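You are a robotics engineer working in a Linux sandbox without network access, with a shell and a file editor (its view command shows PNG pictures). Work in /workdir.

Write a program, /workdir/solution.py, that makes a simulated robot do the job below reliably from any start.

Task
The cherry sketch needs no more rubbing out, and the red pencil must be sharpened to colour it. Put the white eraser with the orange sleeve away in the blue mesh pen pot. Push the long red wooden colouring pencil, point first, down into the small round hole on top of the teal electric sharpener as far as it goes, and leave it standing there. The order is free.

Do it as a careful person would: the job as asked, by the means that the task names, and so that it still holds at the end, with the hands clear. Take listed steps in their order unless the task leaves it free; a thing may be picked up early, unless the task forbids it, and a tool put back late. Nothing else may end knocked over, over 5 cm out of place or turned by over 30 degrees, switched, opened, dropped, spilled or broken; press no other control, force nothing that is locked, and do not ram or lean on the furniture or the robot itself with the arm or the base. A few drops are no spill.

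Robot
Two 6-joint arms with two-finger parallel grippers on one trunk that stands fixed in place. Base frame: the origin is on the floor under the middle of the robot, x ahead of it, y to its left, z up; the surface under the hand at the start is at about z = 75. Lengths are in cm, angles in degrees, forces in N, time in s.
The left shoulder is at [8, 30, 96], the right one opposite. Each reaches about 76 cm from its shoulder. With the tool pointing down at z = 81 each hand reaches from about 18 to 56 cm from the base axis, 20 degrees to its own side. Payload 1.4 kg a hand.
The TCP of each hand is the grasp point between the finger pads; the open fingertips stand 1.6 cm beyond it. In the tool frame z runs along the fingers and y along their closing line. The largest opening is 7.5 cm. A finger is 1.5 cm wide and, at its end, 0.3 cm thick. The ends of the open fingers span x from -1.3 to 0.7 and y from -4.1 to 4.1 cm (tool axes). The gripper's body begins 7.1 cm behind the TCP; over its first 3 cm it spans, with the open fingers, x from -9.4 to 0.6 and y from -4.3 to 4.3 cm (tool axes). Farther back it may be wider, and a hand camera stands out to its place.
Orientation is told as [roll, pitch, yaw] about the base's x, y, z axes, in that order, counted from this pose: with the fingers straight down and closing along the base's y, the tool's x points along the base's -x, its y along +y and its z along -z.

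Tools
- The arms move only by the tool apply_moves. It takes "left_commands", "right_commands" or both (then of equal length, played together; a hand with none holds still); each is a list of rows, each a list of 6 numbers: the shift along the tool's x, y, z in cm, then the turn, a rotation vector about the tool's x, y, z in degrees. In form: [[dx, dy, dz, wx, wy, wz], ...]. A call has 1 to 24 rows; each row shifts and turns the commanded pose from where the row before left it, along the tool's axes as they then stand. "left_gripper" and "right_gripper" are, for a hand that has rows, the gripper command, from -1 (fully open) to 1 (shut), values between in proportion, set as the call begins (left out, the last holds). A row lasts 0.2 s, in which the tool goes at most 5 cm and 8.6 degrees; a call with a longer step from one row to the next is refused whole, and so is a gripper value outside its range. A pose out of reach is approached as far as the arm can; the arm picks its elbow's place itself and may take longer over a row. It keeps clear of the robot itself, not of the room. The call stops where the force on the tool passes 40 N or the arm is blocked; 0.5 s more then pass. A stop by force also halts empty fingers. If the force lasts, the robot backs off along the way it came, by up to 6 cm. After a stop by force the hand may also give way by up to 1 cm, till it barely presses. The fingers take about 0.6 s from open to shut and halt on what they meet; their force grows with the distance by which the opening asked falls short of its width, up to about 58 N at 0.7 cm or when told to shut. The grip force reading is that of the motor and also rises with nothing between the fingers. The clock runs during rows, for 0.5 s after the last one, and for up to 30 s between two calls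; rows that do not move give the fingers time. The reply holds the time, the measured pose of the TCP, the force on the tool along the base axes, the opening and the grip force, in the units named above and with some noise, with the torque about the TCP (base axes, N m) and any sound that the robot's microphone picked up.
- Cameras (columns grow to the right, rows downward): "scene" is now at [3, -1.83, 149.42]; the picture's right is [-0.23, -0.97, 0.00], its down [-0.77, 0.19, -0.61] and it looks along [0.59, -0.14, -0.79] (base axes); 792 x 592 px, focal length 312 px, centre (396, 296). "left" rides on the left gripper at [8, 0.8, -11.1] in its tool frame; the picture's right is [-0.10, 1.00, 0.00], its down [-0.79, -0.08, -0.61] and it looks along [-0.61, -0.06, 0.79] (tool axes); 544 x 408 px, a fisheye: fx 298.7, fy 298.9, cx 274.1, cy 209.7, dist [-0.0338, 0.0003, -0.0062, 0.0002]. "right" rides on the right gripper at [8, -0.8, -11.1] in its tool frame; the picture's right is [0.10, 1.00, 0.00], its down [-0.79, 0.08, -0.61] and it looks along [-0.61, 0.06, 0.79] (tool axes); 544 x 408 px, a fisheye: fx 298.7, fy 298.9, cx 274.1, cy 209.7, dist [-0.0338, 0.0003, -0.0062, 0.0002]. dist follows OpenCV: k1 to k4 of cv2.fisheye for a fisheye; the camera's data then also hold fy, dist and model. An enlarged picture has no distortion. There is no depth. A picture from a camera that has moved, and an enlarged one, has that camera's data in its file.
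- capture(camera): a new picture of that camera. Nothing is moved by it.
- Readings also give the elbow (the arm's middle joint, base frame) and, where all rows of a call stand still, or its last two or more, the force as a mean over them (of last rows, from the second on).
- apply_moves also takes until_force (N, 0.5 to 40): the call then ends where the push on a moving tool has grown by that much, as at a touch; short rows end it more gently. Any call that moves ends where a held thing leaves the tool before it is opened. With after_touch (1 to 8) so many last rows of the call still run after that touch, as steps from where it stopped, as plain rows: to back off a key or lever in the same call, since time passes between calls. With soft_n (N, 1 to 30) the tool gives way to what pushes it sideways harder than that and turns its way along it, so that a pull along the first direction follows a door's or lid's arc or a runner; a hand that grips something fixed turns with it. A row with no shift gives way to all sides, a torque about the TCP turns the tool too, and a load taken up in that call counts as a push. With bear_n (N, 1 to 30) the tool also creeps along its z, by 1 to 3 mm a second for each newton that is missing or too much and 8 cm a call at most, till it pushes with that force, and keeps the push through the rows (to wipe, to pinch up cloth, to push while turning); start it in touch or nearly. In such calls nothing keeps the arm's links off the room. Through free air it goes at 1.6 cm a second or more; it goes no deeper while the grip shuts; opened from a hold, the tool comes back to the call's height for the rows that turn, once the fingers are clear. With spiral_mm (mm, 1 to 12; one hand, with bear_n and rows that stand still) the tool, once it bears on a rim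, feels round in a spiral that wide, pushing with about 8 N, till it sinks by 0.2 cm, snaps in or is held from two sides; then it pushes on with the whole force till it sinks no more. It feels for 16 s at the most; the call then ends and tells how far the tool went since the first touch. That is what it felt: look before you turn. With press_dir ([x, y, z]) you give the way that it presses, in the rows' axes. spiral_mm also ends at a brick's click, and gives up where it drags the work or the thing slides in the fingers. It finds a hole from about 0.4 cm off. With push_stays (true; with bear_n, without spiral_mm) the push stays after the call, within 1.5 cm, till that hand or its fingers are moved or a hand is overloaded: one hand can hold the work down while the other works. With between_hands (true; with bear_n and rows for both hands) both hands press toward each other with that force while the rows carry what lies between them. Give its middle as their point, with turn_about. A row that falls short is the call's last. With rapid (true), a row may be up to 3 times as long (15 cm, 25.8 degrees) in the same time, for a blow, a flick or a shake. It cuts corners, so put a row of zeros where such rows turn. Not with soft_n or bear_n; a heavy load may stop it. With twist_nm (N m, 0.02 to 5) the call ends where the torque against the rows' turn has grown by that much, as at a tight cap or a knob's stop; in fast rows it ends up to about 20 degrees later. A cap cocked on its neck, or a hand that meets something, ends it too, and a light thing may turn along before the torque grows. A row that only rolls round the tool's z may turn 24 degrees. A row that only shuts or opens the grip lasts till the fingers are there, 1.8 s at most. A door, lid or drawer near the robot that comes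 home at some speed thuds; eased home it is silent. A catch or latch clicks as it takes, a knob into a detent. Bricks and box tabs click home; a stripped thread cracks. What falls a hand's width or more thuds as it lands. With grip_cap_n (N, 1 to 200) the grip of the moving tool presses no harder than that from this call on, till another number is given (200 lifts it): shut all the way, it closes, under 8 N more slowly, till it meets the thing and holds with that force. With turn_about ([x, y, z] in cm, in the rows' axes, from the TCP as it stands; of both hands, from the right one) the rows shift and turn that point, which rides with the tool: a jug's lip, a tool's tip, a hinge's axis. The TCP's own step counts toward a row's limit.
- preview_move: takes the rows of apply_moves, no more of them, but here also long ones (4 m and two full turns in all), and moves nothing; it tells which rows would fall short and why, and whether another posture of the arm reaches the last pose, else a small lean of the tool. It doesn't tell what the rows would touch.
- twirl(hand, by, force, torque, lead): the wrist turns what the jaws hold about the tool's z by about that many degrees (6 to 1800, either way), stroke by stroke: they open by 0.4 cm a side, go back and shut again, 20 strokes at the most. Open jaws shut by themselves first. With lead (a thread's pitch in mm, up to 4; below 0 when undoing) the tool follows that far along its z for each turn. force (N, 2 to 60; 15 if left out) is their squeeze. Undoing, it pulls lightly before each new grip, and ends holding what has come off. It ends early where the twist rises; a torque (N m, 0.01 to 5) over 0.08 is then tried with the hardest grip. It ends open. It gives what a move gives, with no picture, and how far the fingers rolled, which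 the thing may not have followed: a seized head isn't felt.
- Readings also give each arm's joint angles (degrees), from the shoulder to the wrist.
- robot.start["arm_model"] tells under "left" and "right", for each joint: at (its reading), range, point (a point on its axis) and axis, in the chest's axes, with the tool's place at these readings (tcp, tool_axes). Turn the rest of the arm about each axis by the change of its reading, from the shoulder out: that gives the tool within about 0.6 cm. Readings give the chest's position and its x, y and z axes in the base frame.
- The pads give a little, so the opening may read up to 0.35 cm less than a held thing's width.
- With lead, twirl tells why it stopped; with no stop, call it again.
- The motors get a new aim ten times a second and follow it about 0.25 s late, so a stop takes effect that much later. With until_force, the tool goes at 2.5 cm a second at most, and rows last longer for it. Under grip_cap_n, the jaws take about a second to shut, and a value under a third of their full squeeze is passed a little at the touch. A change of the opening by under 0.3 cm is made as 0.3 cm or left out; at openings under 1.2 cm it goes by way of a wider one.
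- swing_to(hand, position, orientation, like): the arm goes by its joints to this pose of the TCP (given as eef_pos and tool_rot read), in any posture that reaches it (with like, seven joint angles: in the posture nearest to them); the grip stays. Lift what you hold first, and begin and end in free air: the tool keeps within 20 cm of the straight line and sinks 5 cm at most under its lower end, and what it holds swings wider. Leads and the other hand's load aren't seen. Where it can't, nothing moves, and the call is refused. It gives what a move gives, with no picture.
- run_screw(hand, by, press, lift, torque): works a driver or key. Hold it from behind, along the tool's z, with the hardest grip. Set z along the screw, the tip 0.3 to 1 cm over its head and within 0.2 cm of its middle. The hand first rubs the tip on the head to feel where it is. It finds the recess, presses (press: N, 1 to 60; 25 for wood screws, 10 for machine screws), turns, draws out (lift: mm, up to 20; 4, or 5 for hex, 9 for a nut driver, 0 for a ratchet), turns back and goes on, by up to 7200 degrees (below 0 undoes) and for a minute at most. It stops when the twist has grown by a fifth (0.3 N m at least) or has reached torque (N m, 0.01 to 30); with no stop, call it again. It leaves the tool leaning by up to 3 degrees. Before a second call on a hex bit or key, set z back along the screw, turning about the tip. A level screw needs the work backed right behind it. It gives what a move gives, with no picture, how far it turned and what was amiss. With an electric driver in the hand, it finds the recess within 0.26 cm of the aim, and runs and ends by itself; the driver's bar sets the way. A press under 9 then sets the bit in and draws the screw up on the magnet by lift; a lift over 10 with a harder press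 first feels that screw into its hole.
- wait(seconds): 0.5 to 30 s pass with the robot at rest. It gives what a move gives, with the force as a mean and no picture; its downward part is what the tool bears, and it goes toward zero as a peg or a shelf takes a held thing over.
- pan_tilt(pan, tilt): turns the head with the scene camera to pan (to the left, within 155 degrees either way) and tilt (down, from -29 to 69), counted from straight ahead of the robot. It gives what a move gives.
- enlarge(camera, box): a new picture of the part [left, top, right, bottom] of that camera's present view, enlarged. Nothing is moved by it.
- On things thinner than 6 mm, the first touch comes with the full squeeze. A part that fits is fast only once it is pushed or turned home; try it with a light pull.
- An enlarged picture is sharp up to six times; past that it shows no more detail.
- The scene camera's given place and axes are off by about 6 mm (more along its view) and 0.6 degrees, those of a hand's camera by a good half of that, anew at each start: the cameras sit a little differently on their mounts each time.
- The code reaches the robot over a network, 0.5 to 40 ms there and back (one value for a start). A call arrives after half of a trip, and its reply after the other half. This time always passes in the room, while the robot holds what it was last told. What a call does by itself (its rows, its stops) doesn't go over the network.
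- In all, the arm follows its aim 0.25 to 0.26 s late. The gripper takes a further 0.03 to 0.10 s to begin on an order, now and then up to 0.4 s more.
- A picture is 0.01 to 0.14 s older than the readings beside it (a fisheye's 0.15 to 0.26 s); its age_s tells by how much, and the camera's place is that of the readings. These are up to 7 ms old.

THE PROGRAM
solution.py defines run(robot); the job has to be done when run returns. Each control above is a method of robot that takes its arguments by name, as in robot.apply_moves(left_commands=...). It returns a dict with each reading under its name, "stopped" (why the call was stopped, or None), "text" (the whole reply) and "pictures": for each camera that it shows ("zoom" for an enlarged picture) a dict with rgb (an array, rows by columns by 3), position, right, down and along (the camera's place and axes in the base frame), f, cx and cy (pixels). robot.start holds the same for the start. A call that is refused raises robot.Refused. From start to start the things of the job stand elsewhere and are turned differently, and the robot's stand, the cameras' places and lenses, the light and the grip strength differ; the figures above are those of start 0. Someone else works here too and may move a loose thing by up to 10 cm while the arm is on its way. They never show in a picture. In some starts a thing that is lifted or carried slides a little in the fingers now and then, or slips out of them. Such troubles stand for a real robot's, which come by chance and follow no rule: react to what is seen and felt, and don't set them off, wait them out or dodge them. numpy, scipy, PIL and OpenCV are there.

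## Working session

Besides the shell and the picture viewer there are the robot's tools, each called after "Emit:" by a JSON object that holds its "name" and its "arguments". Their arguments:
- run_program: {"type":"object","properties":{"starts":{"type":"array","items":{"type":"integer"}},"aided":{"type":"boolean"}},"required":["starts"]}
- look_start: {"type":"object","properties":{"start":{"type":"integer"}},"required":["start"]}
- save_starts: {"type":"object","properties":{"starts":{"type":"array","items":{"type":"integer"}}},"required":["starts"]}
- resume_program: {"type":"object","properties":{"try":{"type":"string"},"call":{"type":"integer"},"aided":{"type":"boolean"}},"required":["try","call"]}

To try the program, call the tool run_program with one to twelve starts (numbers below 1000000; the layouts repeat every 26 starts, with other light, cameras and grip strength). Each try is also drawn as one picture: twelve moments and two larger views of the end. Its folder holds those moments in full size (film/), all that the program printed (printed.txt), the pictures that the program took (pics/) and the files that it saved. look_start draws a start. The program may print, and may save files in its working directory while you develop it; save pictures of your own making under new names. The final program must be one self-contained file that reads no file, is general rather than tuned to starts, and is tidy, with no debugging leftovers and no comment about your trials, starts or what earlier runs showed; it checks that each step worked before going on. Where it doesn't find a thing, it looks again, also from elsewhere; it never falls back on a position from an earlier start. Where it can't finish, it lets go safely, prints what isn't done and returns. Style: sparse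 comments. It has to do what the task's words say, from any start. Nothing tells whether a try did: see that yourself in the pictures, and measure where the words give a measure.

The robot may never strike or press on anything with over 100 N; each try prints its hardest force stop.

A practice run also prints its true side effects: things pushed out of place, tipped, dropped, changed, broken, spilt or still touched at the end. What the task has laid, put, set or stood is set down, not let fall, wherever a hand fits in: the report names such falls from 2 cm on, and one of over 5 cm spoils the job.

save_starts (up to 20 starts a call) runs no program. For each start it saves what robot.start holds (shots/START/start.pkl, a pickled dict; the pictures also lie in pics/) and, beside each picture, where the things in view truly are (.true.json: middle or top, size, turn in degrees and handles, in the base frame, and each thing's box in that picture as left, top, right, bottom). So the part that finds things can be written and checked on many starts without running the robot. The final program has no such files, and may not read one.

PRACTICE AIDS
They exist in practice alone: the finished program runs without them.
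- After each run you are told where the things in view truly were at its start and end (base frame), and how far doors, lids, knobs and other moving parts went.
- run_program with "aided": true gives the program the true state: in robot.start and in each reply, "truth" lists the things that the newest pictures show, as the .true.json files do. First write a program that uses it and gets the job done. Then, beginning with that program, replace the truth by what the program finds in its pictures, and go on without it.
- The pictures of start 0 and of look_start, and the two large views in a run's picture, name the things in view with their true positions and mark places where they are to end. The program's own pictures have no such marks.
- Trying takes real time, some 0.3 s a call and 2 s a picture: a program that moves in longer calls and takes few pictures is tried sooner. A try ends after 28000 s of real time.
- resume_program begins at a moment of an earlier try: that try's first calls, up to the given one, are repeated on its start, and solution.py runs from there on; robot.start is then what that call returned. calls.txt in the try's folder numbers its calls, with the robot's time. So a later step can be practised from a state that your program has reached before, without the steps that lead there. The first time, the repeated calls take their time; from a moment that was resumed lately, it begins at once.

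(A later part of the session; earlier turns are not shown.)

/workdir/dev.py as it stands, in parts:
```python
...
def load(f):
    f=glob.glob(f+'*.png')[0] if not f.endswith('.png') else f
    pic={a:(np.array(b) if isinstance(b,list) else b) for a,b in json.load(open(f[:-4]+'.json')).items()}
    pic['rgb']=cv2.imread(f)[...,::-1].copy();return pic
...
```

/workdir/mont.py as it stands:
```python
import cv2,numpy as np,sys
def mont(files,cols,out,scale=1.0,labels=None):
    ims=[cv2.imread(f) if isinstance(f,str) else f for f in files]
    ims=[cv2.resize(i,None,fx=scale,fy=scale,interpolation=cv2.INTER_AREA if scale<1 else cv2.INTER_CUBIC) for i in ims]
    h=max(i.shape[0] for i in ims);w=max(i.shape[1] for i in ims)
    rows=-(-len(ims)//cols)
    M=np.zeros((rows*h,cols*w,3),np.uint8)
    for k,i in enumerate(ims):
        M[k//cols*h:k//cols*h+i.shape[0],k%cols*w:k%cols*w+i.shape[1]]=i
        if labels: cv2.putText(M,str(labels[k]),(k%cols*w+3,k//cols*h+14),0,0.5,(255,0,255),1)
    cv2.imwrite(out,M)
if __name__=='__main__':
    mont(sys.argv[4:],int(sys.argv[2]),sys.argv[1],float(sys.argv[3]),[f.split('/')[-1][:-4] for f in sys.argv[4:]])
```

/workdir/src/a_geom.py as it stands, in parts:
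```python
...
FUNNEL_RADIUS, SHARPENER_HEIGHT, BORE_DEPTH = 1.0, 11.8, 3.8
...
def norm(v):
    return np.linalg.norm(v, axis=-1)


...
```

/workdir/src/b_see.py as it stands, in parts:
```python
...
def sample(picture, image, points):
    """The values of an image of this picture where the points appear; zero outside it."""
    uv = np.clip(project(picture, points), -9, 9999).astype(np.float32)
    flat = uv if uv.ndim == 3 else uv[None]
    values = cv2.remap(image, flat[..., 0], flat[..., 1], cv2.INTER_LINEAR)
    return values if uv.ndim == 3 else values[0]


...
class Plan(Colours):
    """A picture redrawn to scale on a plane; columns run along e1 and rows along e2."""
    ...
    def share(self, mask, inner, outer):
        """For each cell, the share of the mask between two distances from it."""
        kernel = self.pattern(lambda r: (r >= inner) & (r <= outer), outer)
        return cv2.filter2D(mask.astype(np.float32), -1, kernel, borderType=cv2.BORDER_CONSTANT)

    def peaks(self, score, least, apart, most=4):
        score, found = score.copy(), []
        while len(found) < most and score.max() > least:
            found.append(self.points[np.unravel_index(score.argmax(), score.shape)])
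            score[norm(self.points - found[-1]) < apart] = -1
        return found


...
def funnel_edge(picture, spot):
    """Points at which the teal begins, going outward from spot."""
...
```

```bash
cd /workdir && for s in 44 46 47; do echo == $s; ls runs/010_start$s/pics | grep png | tr '\n' ' ' | sed 's/.png//g' | cut -c1-1500; echo; grep -n "TROUBLE\|upright" runs/010_start$s/log.txt | cut -c1-160; done; head -5 runs/010_start46/calls.txt
```

```text
== 44
000_left 000_right 000_scene 007_scene 008_zoom 009_zoom 010_zoom 020_right 021_zoom 026_zoom 027_zoom 028_zoom 037_right 038_zoom 045_right 046_zoom 053_right 054_zoom 082_zoom 083_right 090_zoom 091_right 098_zoom 099_right 106_zoom 107_right 114_zoom 115_right 134_zoom 135_zoom 136_zoom 137_zoom 138_zoom 139_zoom 142_left 144_left 146_left 150_right 152_right 155_right 157_zoom 158_zoom 166_right 167_zoom 174_right 175_zoom 181_right 182_zoom 200_zoom 201_zoom 202_zoom 203_zoom 204_zoom 205_zoom 208_left 210_left 212_left 216_right 218_right 220_right 222_zoom 225_right 226_zoom 228_right 229_zoom 231_right 232_zoom 246_zoom 247_right 251_zoom 252_right 265_zoom 266_zoom 267_zoom 268_zoom 269_zoom 270_zoom 272_left 274_left 276_left 280_right 282_right 284_right 286_zoom 287_zoom 288_zoom 289_zoom 291_zoom 292_zoom 293_zoom 294_zoom 295_zoom 296_zoom 297_zoom 298_zoom 299_zoom 300_zoom 301_zoom 302_zoom 303_zoom 304_zoom 305_zoom 306_zoom 307_zoom 308_zoom 309_zoom 310_zoom 311_zoom 314_left 316_left 318_left 321_right 323_right 326_right 328_zoom 329_zoom 332_right 335_zoom 336_zoom 337_zoom 338_zoom 339_zoom 340_zoom 343_left 345_left 347_left 350_right 352_right 354_right 357_zoom 358_zoom 360_right 362_right 364_right 373_right 376_right 392_left 395_left 405_zoom 406_zoom 421_zoom 422_zoom 423_zoom 424_zoom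 425_zoom 426_zoom 428_left 430_left 432_left 435_right 437_right 440_right 442_zoom 443_zoom 446_right 448_right 450_right 467_zoom 468_zoom 472_zoom 473_zoom 488_

24:TROUBLE the eraser may have been moved
115:TROUBLE the hand did not come to rest over the pen pot
195:TROUBLE the right arm was stopped: stopped in row 1 (right hand): the force on the tool passed its limit at 40 N (the readings are from after the stop); the
335:TROUBLE the pencil may have been moved
414:  upright [49.27 13.32 86.80] [3.04 -0.67 149.23] [3.42 1.89 149.43] 0.73 ([47.74 18.38 88.87 47.80 18.15 97.82] 0.75 8.95 [1.00 0.00])
415:TROUBLE the sharpener's mouth is not in sight
484:  upright [49.27 13.32 86.80] [3.04 -0.67 149.23] [3.43 1.59 149.43] 0.73 ([48.07 17.00 91.08 48.03 17.12 105.67] 0.65 12.40 [0.84 0.00])
485:  upright [50.62 11.99 86.80] [39.89 36.48 100.69] [39.80 38.26 100.54] 5.46 ([50.33 16.00 88.56 50.45 16.04 101.31] 0.75 9.75 [0.98 0.00])
490:  upright [49.27 13.32 86.80] [3.04 -0.67 149.23] [3.56 1.60 149.52] 0.84 ([48.58 15.33 88.96 48.54 15.46 105.06] 0.75 13.85 [0.99 0.00])
491:  upright [50.62 12.01 86.80] [39.91 36.47 100.70] [39.84 38.13 100.33] 5.34 ([48.41 15.26 89.41 48.70 15.37 101.30] 0.65 10.60 [0.89 0.00])
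508:  upright [49.28 13.33 86.80] [3.04 -0.67 149.23] [2.93 1.45 149.19] 0.33 ([48.58 15.32 85.63 48.48 15.64 98.82] 0.75 12.50 [0.00 -0.50])
509:  upright [50.56 12.08 86.80] [39.97 36.42 100.75] [40.64 37.24 100.06] 7.29 ([48.44 15.27 86.40 47.71 15.01 99.08] 0.60 12.70 [0.00 0.35])
== 46
000_left 000_right 000_scene 007_scene 008_zoom 009_zoom 010_zoom 011_zoom 015_right 016_zoom 019_right 020_zoom 022_right 023_zoom 026_right 027_zoom 036_right 037_zoom 052_zoom 053_right 056_zoom 057_right 070_zoom 071_zoom 072_zoom 073_zoom 074_zoom 078_right 081_right 083_right 097_right 116_left 139_zoom 140_zoom 141_zoom 144_right 146_right 153_right 168_left 188_zoom 189_zoom 190_zoom 193_right 196_right 198_right 214_left 217_left 228_zoom 229_zoom 247_zoom 248_zoom 249_zoom 250_zoom 251_zoom 252_zoom 256_right 258_right 260_right 275_zoom 276_zoom 281_zoom 282_zoom 296_zoom 297_zoom 299_zoom 300_zoom 

119:TROUBLE the pencil has slid too far in the fingers
173:TROUBLE the pencil has slid too far in the fingers
233:  upright [56.69 15.13 86.80] [3.02 -0.66 149.22] [2.94 0.07 149.22] 0.00 ([56.54 16.12 91.42 56.58 15.97 99.82] 0.75 8.35 [1.00 0.00])
234:TROUBLE the sharpener's mouth is not in sight
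287:  upright [56.68 15.13 86.80] [3.02 -0.66 149.22] [2.57 0.38 149.22] 0.00 ([55.94 17.17 91.98 55.98 17.03 105.03] 0.70 11.05 [1.00 0.00])
288:  upright [55.77 16.07 86.80] [47.43 37.02 101.32] [47.39 37.28 101.46] 1.59 ([57.25 16.59 90.73 57.34 16.63 102.53] 0.70 9.25 [1.00 0.00])
294:  upright [56.68 15.13 86.80] [3.02 -0.66 149.22] [2.57 0.38 149.22] 0.00 ([56.25 16.12 89.39 56.28 16.01 104.69] 0.75 13.30 [1.00 0.00])
295:  upright [55.78 16.07 86.80] [47.45 37.00 101.33] [47.52 37.21 101.54] 1.23 ([56.11 16.12 89.73 56.47 16.26 102.43] 0.65 10.35 [0.82 0.00])
309:  upright [56.69 15.13 86.80] [3.02 -0.66 149.22] [2.64 0.40 149.28] 0.07 ([56.24 16.16 85.81 56.01 16.92 99.19] 0.75 13.15 [0.00 -0.50])
310:  upright [55.80 16.08 86.80] [47.54 36.90 101.34] [47.70 36.67 101.66] 1.66 ([56.16 16.14 86.33 55.48 15.85 99.86] 0.60 12.90 [0.00 -0.50])
== 47
000_left 000_right 000_scene 007_scene 008_zoom 009_zoom 010_zoom 011_zoom 012_zoom 013_zoom 017_right 018_zoom 020_right 021_zoom 024_right 025_zoom 039_zoom 040_right 042_zoom 043_right 058_zoom 059_zoom 060_zoom 061_zoom 062_zoom 063_zoom 064_zoom 065_zoom 067_zoom 068_zoom 069_zoom 070_zoom 071_zoom 073_zoom 074_zoom 075_zoom 076_zoom 077_zoom 078_zoom 079_zoom 081_zoom 082_zoom 083_zoom 084_zoom 085_zoom 086_zoom 089_left 090_zoom 092_left 093_zoom 096_left 100_right 101_zoom 103_zoom 104_zoom 105_zoom 106_zoom 107_zoom 108_zoom 112_right 115_right 117_right 134_left 139_left 152_zoom 153_zoom 157_zoom 158_zoom 173_zoom 175_zoom 176_zoom 177_zoom 178_zoom 179_zoom 

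148:  upright [54.01 17.70 86.80] [3.04 -0.66 149.22] [4.61 -0.77 149.51] 0.72 ([54.95 16.12 90.73 54.86 16.36 98.78] 0.75 7.95 [1.00 0.00])
149:  upright [54.06 16.02 86.80] [51.34 -11.23 100.24] [50.96 -11.50 100.21] 3.11 ([55.19 17.21 90.47 55.18 17.21 98.37] 0.85 7.80 [1.00 0.00])
153:  upright [54.01 17.70 86.80] [3.03 -0.66 149.22] [4.61 -0.76 149.52] 0.72 ([54.52 17.29 89.26 54.43 17.54 97.30] 0.75 7.95 [1.00 0.00])
154:  upright [53.88 15.88 86.80] [51.47 -11.17 100.28] [51.26 -11.37 100.35] 3.15 ([54.55 17.28 89.42 54.59 17.28 96.97] 0.80 7.50 [1.00 0.00])
170:TROUBLE the sharpener's mouth is not in sight
1 1.9 s apply_moves
2 4.3 s apply_moves
3 6.0 s apply_moves
4 8.2 s apply_moves
5 9.2 s pan_tilt
```

```bash
cd /workdir && cat dev.py | head -40; python3 - <<'E'
import cv2,numpy as np
fs=['runs/010_start46/pics/229_zoom.png','runs/010_start44/pics/406_zoom.png','runs/010_start47/pics/173_zoom.png','runs/010_start47/pics/158_zoom.png','runs/010_start46/pics/276_zoom.png']
ims=[cv2.imread(f) for f in fs]
print([i.shape for i in ims])
ims=[cv2.resize(i,None,fx=520/i.shape[0],fy=520/i.shape[0],interpolation=cv2.INTER_AREA) for i in ims]
cv2.imwrite('/tmp/m.png',np.hstack(ims))
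E
grep -h "lower: off" runs/010_start4*/log.txt | tr '\n' ' '
```

```text
import json,glob,time,os
def log(*a): pass
def trace(*a): pass
for _f in ('a_geom','b_see','c_rig','d_plan'): exec(compile(open(f'/workdir/src/{_f}.py').read(),f'/workdir/src/{_f}.py','exec'))
from mont import mont
np.set_printoptions(precision=2,suppress=True,linewidth=200)
def load(f):
    f=glob.glob(f+'*.png')[0] if not f.endswith('.png') else f
    pic={a:(np.array(b) if isinstance(b,list) else b) for a,b in json.load(open(f[:-4]+'.json')).items()}
    pic['rgb']=cv2.imread(f)[...,::-1].copy();return pic
def draw(pic,lines=(),dots=(),im=None):
    im=pic['rgb'][...,::-1].copy() if im is None else im
    for l in lines: cv2.polylines(im,[np.round(project(pic,np.array(l))*16).astype(np.int32)],False,(0,255,0),1,cv2.LINE_AA,4)
    for d in dots: cv2.circle(im,tuple(np.round(project(pic,np.array(d))).astype(int).tolist()),2,(255,0,255),-1)
    return im
def boxlines(e):
    c=box_corners(e.centre,e.along,e.size);return [c[[0,1,3,2,0,4,5,7,6,4]],c[[1,5]],c[[3,7]],c[[2,6]]]
def shot_truth(s):
    T={}
    for c in ('left','right','scene'):
        for t in json.load(open(f'shots/{s}/pics/000_{c}.true.json'))['things']: T[t['name']]=t
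    return T
[(544, 544, 3), (544, 544, 3), (592, 792, 3), (544, 544, 3), (544, 544, 3)]
   lower: off 0.43    lower: off 0.81    lower: off 0.00    lower: off 1.38    lower: off -0.26    lower: off 0.36    lower: off -0.02    lower: off -0.36    lower: off -0.69    lower: off 0.17    lower: off -0.18    lower: off -0.29    lower: off -0.11    lower: off 0.50    lower: off 1.17    lower: off -0.03    lower: off 0.51    lower: off -0.06    lower: off -0.68    lower: off 0.72    lower: off 0.01    lower: off 0.74    lower: off -0.01    lower: off 0.62    lower: off 0.42    lower: off 0.09    lower: off 0.26    lower: off -0.23    lower: off 0.06    lower: off 1.30    lower: off 0.12    lower: off 0.08    lower: off -0.39 
```

View /tmp/m.png

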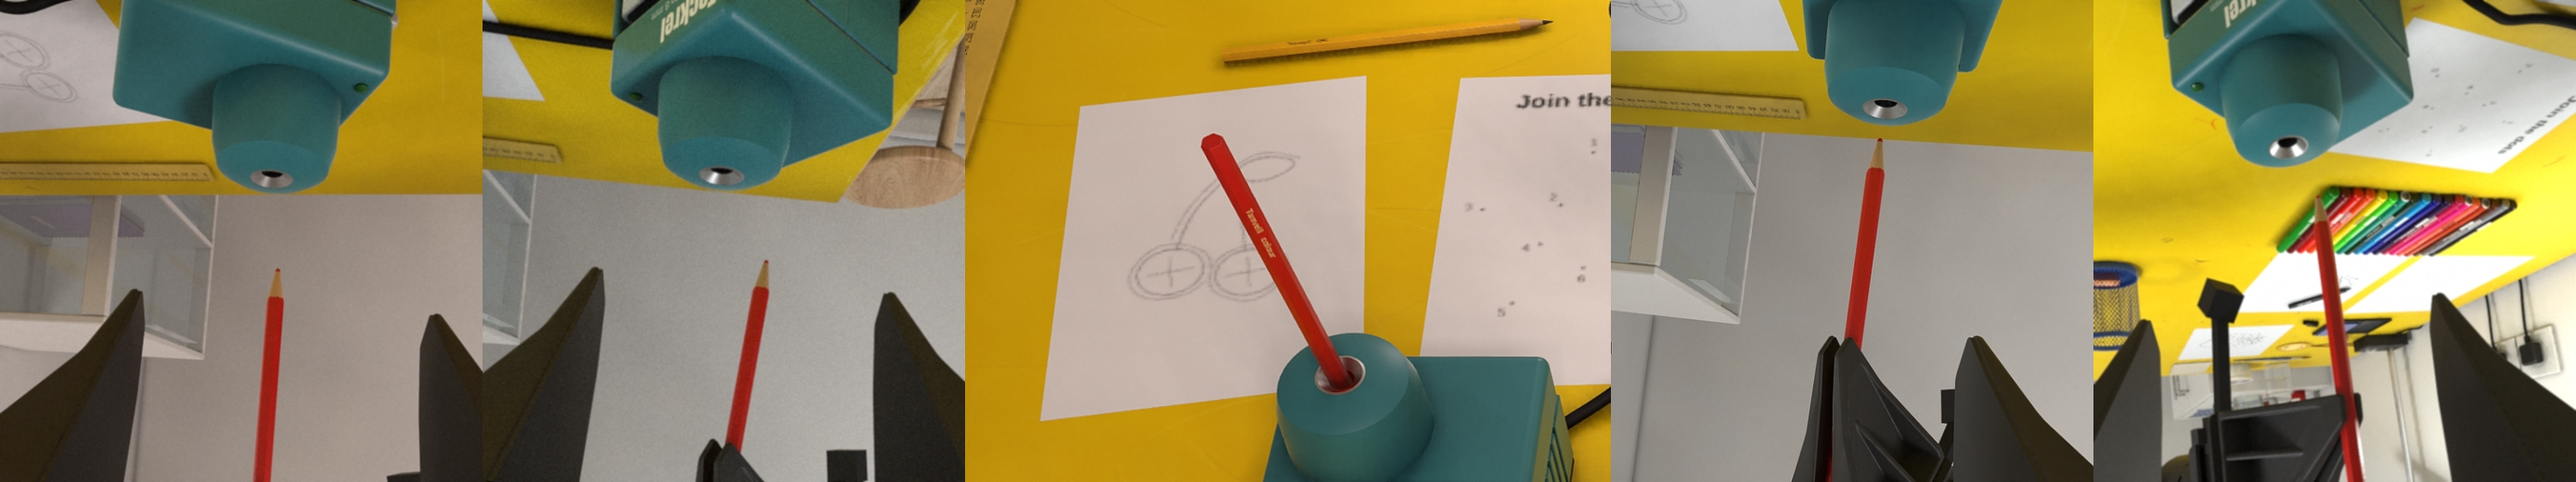

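```bash
cd /workdir && cat > t9.py <<'E'
from dev import *
ims=[]
for f,m in (('runs/010_start46/pics/229_zoom.png',[56.69,15.13,86.8]),('runs/010_start44/pics/406_zoom.png',[49.27,13.32,86.8]),('runs/010_start47/pics/173_zoom.png',[54.01,17.7,86.8])):
    pic=load(f);m=np.array(m)
    plan=Plan(pic,m,(7,7),0.1)
    score = plan.share(plan.teal, 1.2, 1.6) - plan.share(plan.teal, 0, 0.8) - plan.share(plan.yellow, 0, 0.8)
    print(pic['position'],score.max(),plan.peaks(score,0.3,2.0))
    for spot in plan.peaks(score,0.45,2.0):
        for _ in range(2):
            edge=funnel_edge(pic,spot);print(len(edge))
            if len(edge)<5:break
            fit = least_squares(lambda k: norm(edge[:, :2] - k[:2]) - k[2], [*spot[:2], FUNNEL_RADIUS],loss="cauchy", f_scale=0.05)
            spot = np.r_[fit.x[:2], spot[2]];print(fit.x,(np.abs(fit.fun) < 0.15).sum())
    im=cv2.resize(sample(pic,pic['rgb'],plan.points)[...,::-1],None,fx=3,fy=3)
    ims.append(np.vstack([im,cv2.resize(np.dstack([plan.teal*255]*3).astype(np.uint8),None,fx=3,fy=3)]))
cv2.imwrite('/tmp/m.png',np.hstack(ims))
E
python3 t9.py
```

```text
[50.45 -8.38 98.2 ] 0.6171461 [array([57.89, 21.23, 86.8 ]), array([62.49, 10.53, 86.8 ]), array([61.39,  8.73, 86.8 ])]
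52
[57.99 21.75  1.26] 52
57
[58.01 21.83  1.31] 52
[49.51 -9.37 97.44] 0.4070925 [array([52.37,  9.32, 86.8 ])]
[  3.03  -0.66 149.22] 0.8777778 [array([53.91, 17.6 , 86.8 ]), array([48.21, 18.3 , 86.8 ]), array([47.91, 14.9 , 86.8 ]), array([55.11, 12.  , 86.8 ])]
54
[54.01 17.7   1.02] 54
36
[54.01 17.7   1.02] 36
```

View /tmp/m.png

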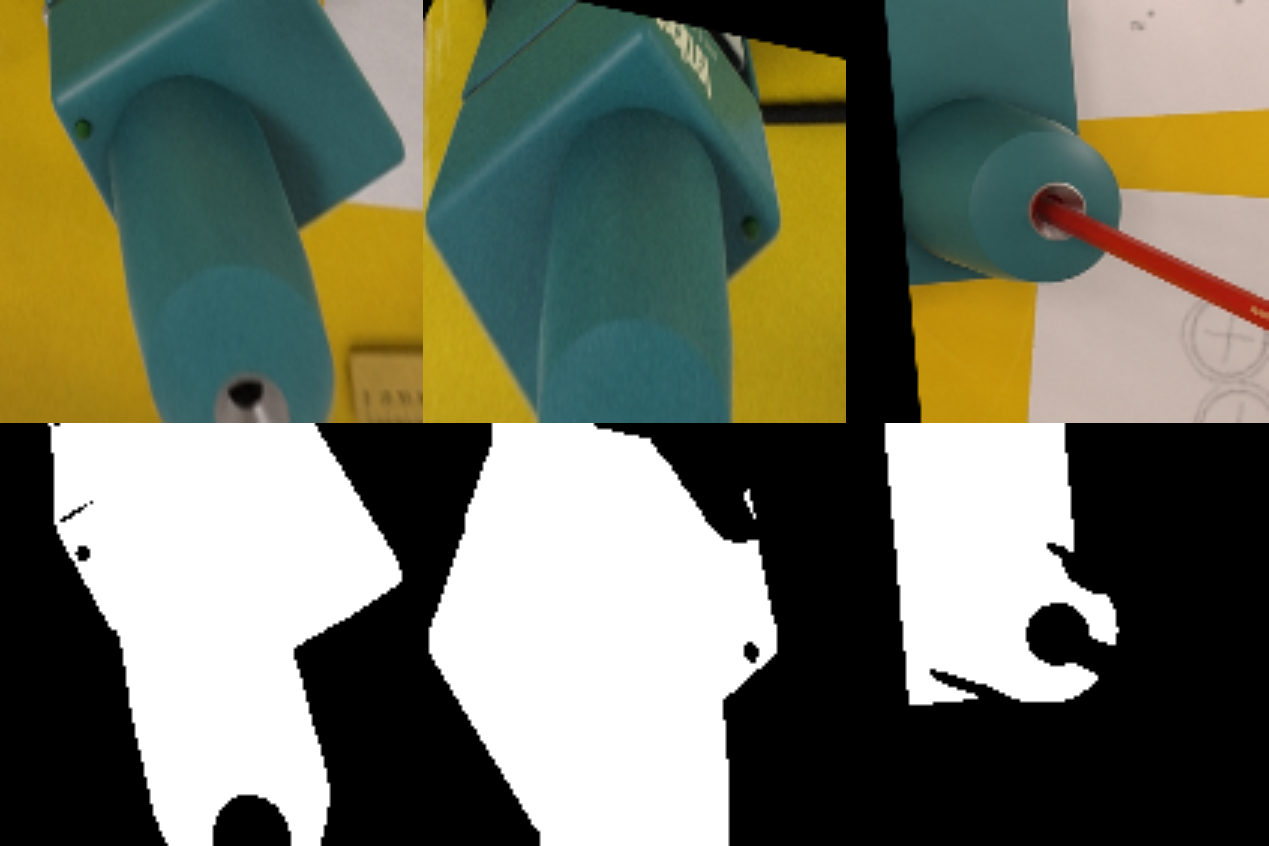

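```bash
cd /workdir && grep -n " 14[0-9]\.[0-9] s\| 16[0-9]\.[0-9] s" runs/010_start41/calls.txt; cat > solution.py <<'E'
import numpy as np
def show(tag,r):
    print(tag,r['clock'],r['left_eef_pos'],r['left_tool_rot'],'F',r['left_force'],r['left_gripper_width'],r['stopped'],[ (t['name'][:8],t['centre'],t['tilt']) for t in r.get('truth',[]) if t['name'][:5] in('blunt','elect')])
def run(robot):
    r=robot.start;show('start',r)
    r=robot.wait(seconds=1);show('wait',r)
    try:
        r=robot.swing_to(hand='left',position=r['left_eef_pos'],orientation=r['left_tool_rot'],like=r['left_joint angles']);show('swing',r);print(r['text'][-300:])
    except robot.Refused as e: print('refused',e)
    r=robot.apply_moves(left_commands=[[0]*6]*3);show('still',r)
    r=robot.apply_moves(left_commands=[[0]*6]*4,left_gripper=-0.33);show('open',r)
E
```

```text
104:104 140.3 s apply_moves
105:105 141.7 s apply_moves
106:106 142.8 s apply_moves
107:107 144.0 s apply_moves
108:108 145.1 s apply_moves
109:109 163.9 s apply_moves
110:110 165.4 s apply_moves
111:111 167.9 s apply_moves
```

Emit:
{"name": "resume_program", "arguments": {"try": "010_start41", "call": 109, "aided": true}}

```text
start 41: the program ran to its end; ended at 169 s after 4 calls; force stops 0; side effects: none; picture: runs/015_start41/film.png
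truly, at the start (base frame, cm): eraser middle [51.5, -0.1, 75.6], turned -128.0 degrees; pen pot middle [48.1, -27.8, 79.9], turned -82.0 degrees; blunt colouring pencil middle [53.4, 8.0, 75.4], turned -90.0 degrees; sharpener's mouth top [59.0, 28.2, 83.0], turned -22.0 degrees; electric pencil sharpener middle [59.7, 29.9, 80.9], turned -22.0 degrees; shavings tray middle [58.5, 27.0, 77.7], turned -22.0 degrees; felt pen cap middle [71.1, -15.1, 75.6], turned -3.0 degrees; wine felt pen cap middle [72.5, -15.3, 75.6], turned 87.0 degrees; felt pen cap middle [73.9, -15.2, 75.6], turned -3.0 degrees; felt pen cap middle [75.2, -15.1, 75.6], turned -3.0 degrees; felt pen middle [71.4, -9.4, 75.6], turned -3.0 degrees; pencil sketch of cherries middle [78.5, 28.5, 75.0], its own corners [[67.5, 35.1, 75.0], [68.5, 20.4, 75.0], [89.5, 21.9, 75.0], [88.5, 36.6, 75.0]], 100% lying open; wine felt pen middle [72.8, -9.5, 75.6], turned 87.0 degrees; felt pen cap middle [76.8, -15.3, 75.6], turned -3.0 degrees; left table drawer middle [63.7, 5.0, 65.5], slid to 0.0 (shut 0.0, open 32.0); felt pen middle [74.2, -9.4, 75.6], turned -3.0 degrees
truly, at the end (base frame, cm): eraser middle [47.7, -28.1, 76.0], turned 176.0 degrees; pen pot middle [48.0, -27.9, 79.9], turned -83.0 degrees; blunt colouring pencil middle [59.2, 28.6, 91.6], turned -45.0 degrees; sharpener's mouth top [59.1, 28.2, 83.0], turned -22.0 degrees; electric pencil sharpener middle [59.7, 29.9, 80.9], turned -22.0 degrees; shavings tray middle [58.6, 27.0, 77.7], turned -22.0 degrees; pencil sketch of cherries middle [78.5, 28.5, 75.0], its own corners [[67.5, 35.1, 75.0], [68.5, 20.4, 75.0], [89.5, 21.9, 75.0], [88.5, 36.6, 75.0]], 100% lying open; dot-to-dot sheet middle [78.0, 10.0, 75.0], its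 own corners [[67.9, 17.9, 75.0], [67.1, 3.2, 75.0], [88.1, 2.1, 75.0], [88.9, 16.8, 75.0]], 100% lying open; ruler middle [84.0, 43.5, 75.1], turned -2.0 degrees; left table drawer middle [63.7, 5.0, 65.5], slid to 0.0 (shut 0.0, open 32.0); felt pen middle [71.4, -9.4, 75.6], turned -3.0 degrees; pencil middle [91.9, 20.7, 75.4], turned 4.0 degrees; wine felt pen middle [72.8, -9.5, 75.6], turned 87.0 degrees; felt pen middle [74.2, -9.4, 75.6], turned -3.0 degrees; felt pen middle [75.6, -9.4, 75.6], turned -3.0 degrees; felt pen middle [77.1, -9.5, 75.6], turned -3.0 degrees
truly, parts that move: left table drawer slides from 0 (shut) to 320 (open) mm: 0 at the start, 0 to 0 on the way, 0 at the end
start 163.9 [60.14, 27.99, 92.33] [-4.7, -63.0, -40.1] F [-2.7, 1.9, 13.4] 0.63 None [('blunt co', [59.4, 28.4, 91.7], 177), ('electric', [59.8, 29.9, 80.9], 1)]
wait 165.4 [60.14, 27.99, 92.33] [-4.7, -63.0, -40.1] F [-2.3, 1.2, 13.4] 0.63 None [('blunt co', [59.4, 28.4, 91.7], 177), ('electric', [59.8, 29.9, 80.9], 1)]
swing 166.2 [60.02, 27.9, 92.55] [-6.4, -63.4, -39.1] F [1.8, 1.7, 0.9] 0.63 None [('blunt co', [59.3, 28.5, 91.6], 177), ('electric', [59.7, 29.9, 80.9], 0)]
.0, -0.01, -0.06]
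right_gripper_width: 7.51
right_grip_force: 0.0
right_joint angles: [36.8, 44.6, 0.0, 45.1, 43.2, 66.6, -20.6]
right_elbow: [22.41, -17.7, 114.78]
chest position: [-0.0, 0.01, 95.99]
chest axes: [[1.0, 0.0, 0.0001], [0.0, 1.0, 0.0], [-0.0001, 0.0, 1.0]]
head pan, tilt: [-5.0, 54.1]
still 167.3 [60.03, 27.9, 92.54] [-6.3, -63.4, -39.1] F [0.5, 1.2, 0.8] 0.63 None [('blunt co', [59.3, 28.5, 91.6], 177), ('electric', [59.7, 29.9, 80.9], 0)]
open 168.9 [60.1, 28.08, 92.46] [-5.6, -63.1, -39.2] F [-2.8, 0.0, -0.9] 4.96 None [('blunt co', [59.2, 28.6, 91.6], 176), ('electric', [59.7, 29.9, 80.9], 0)]
```

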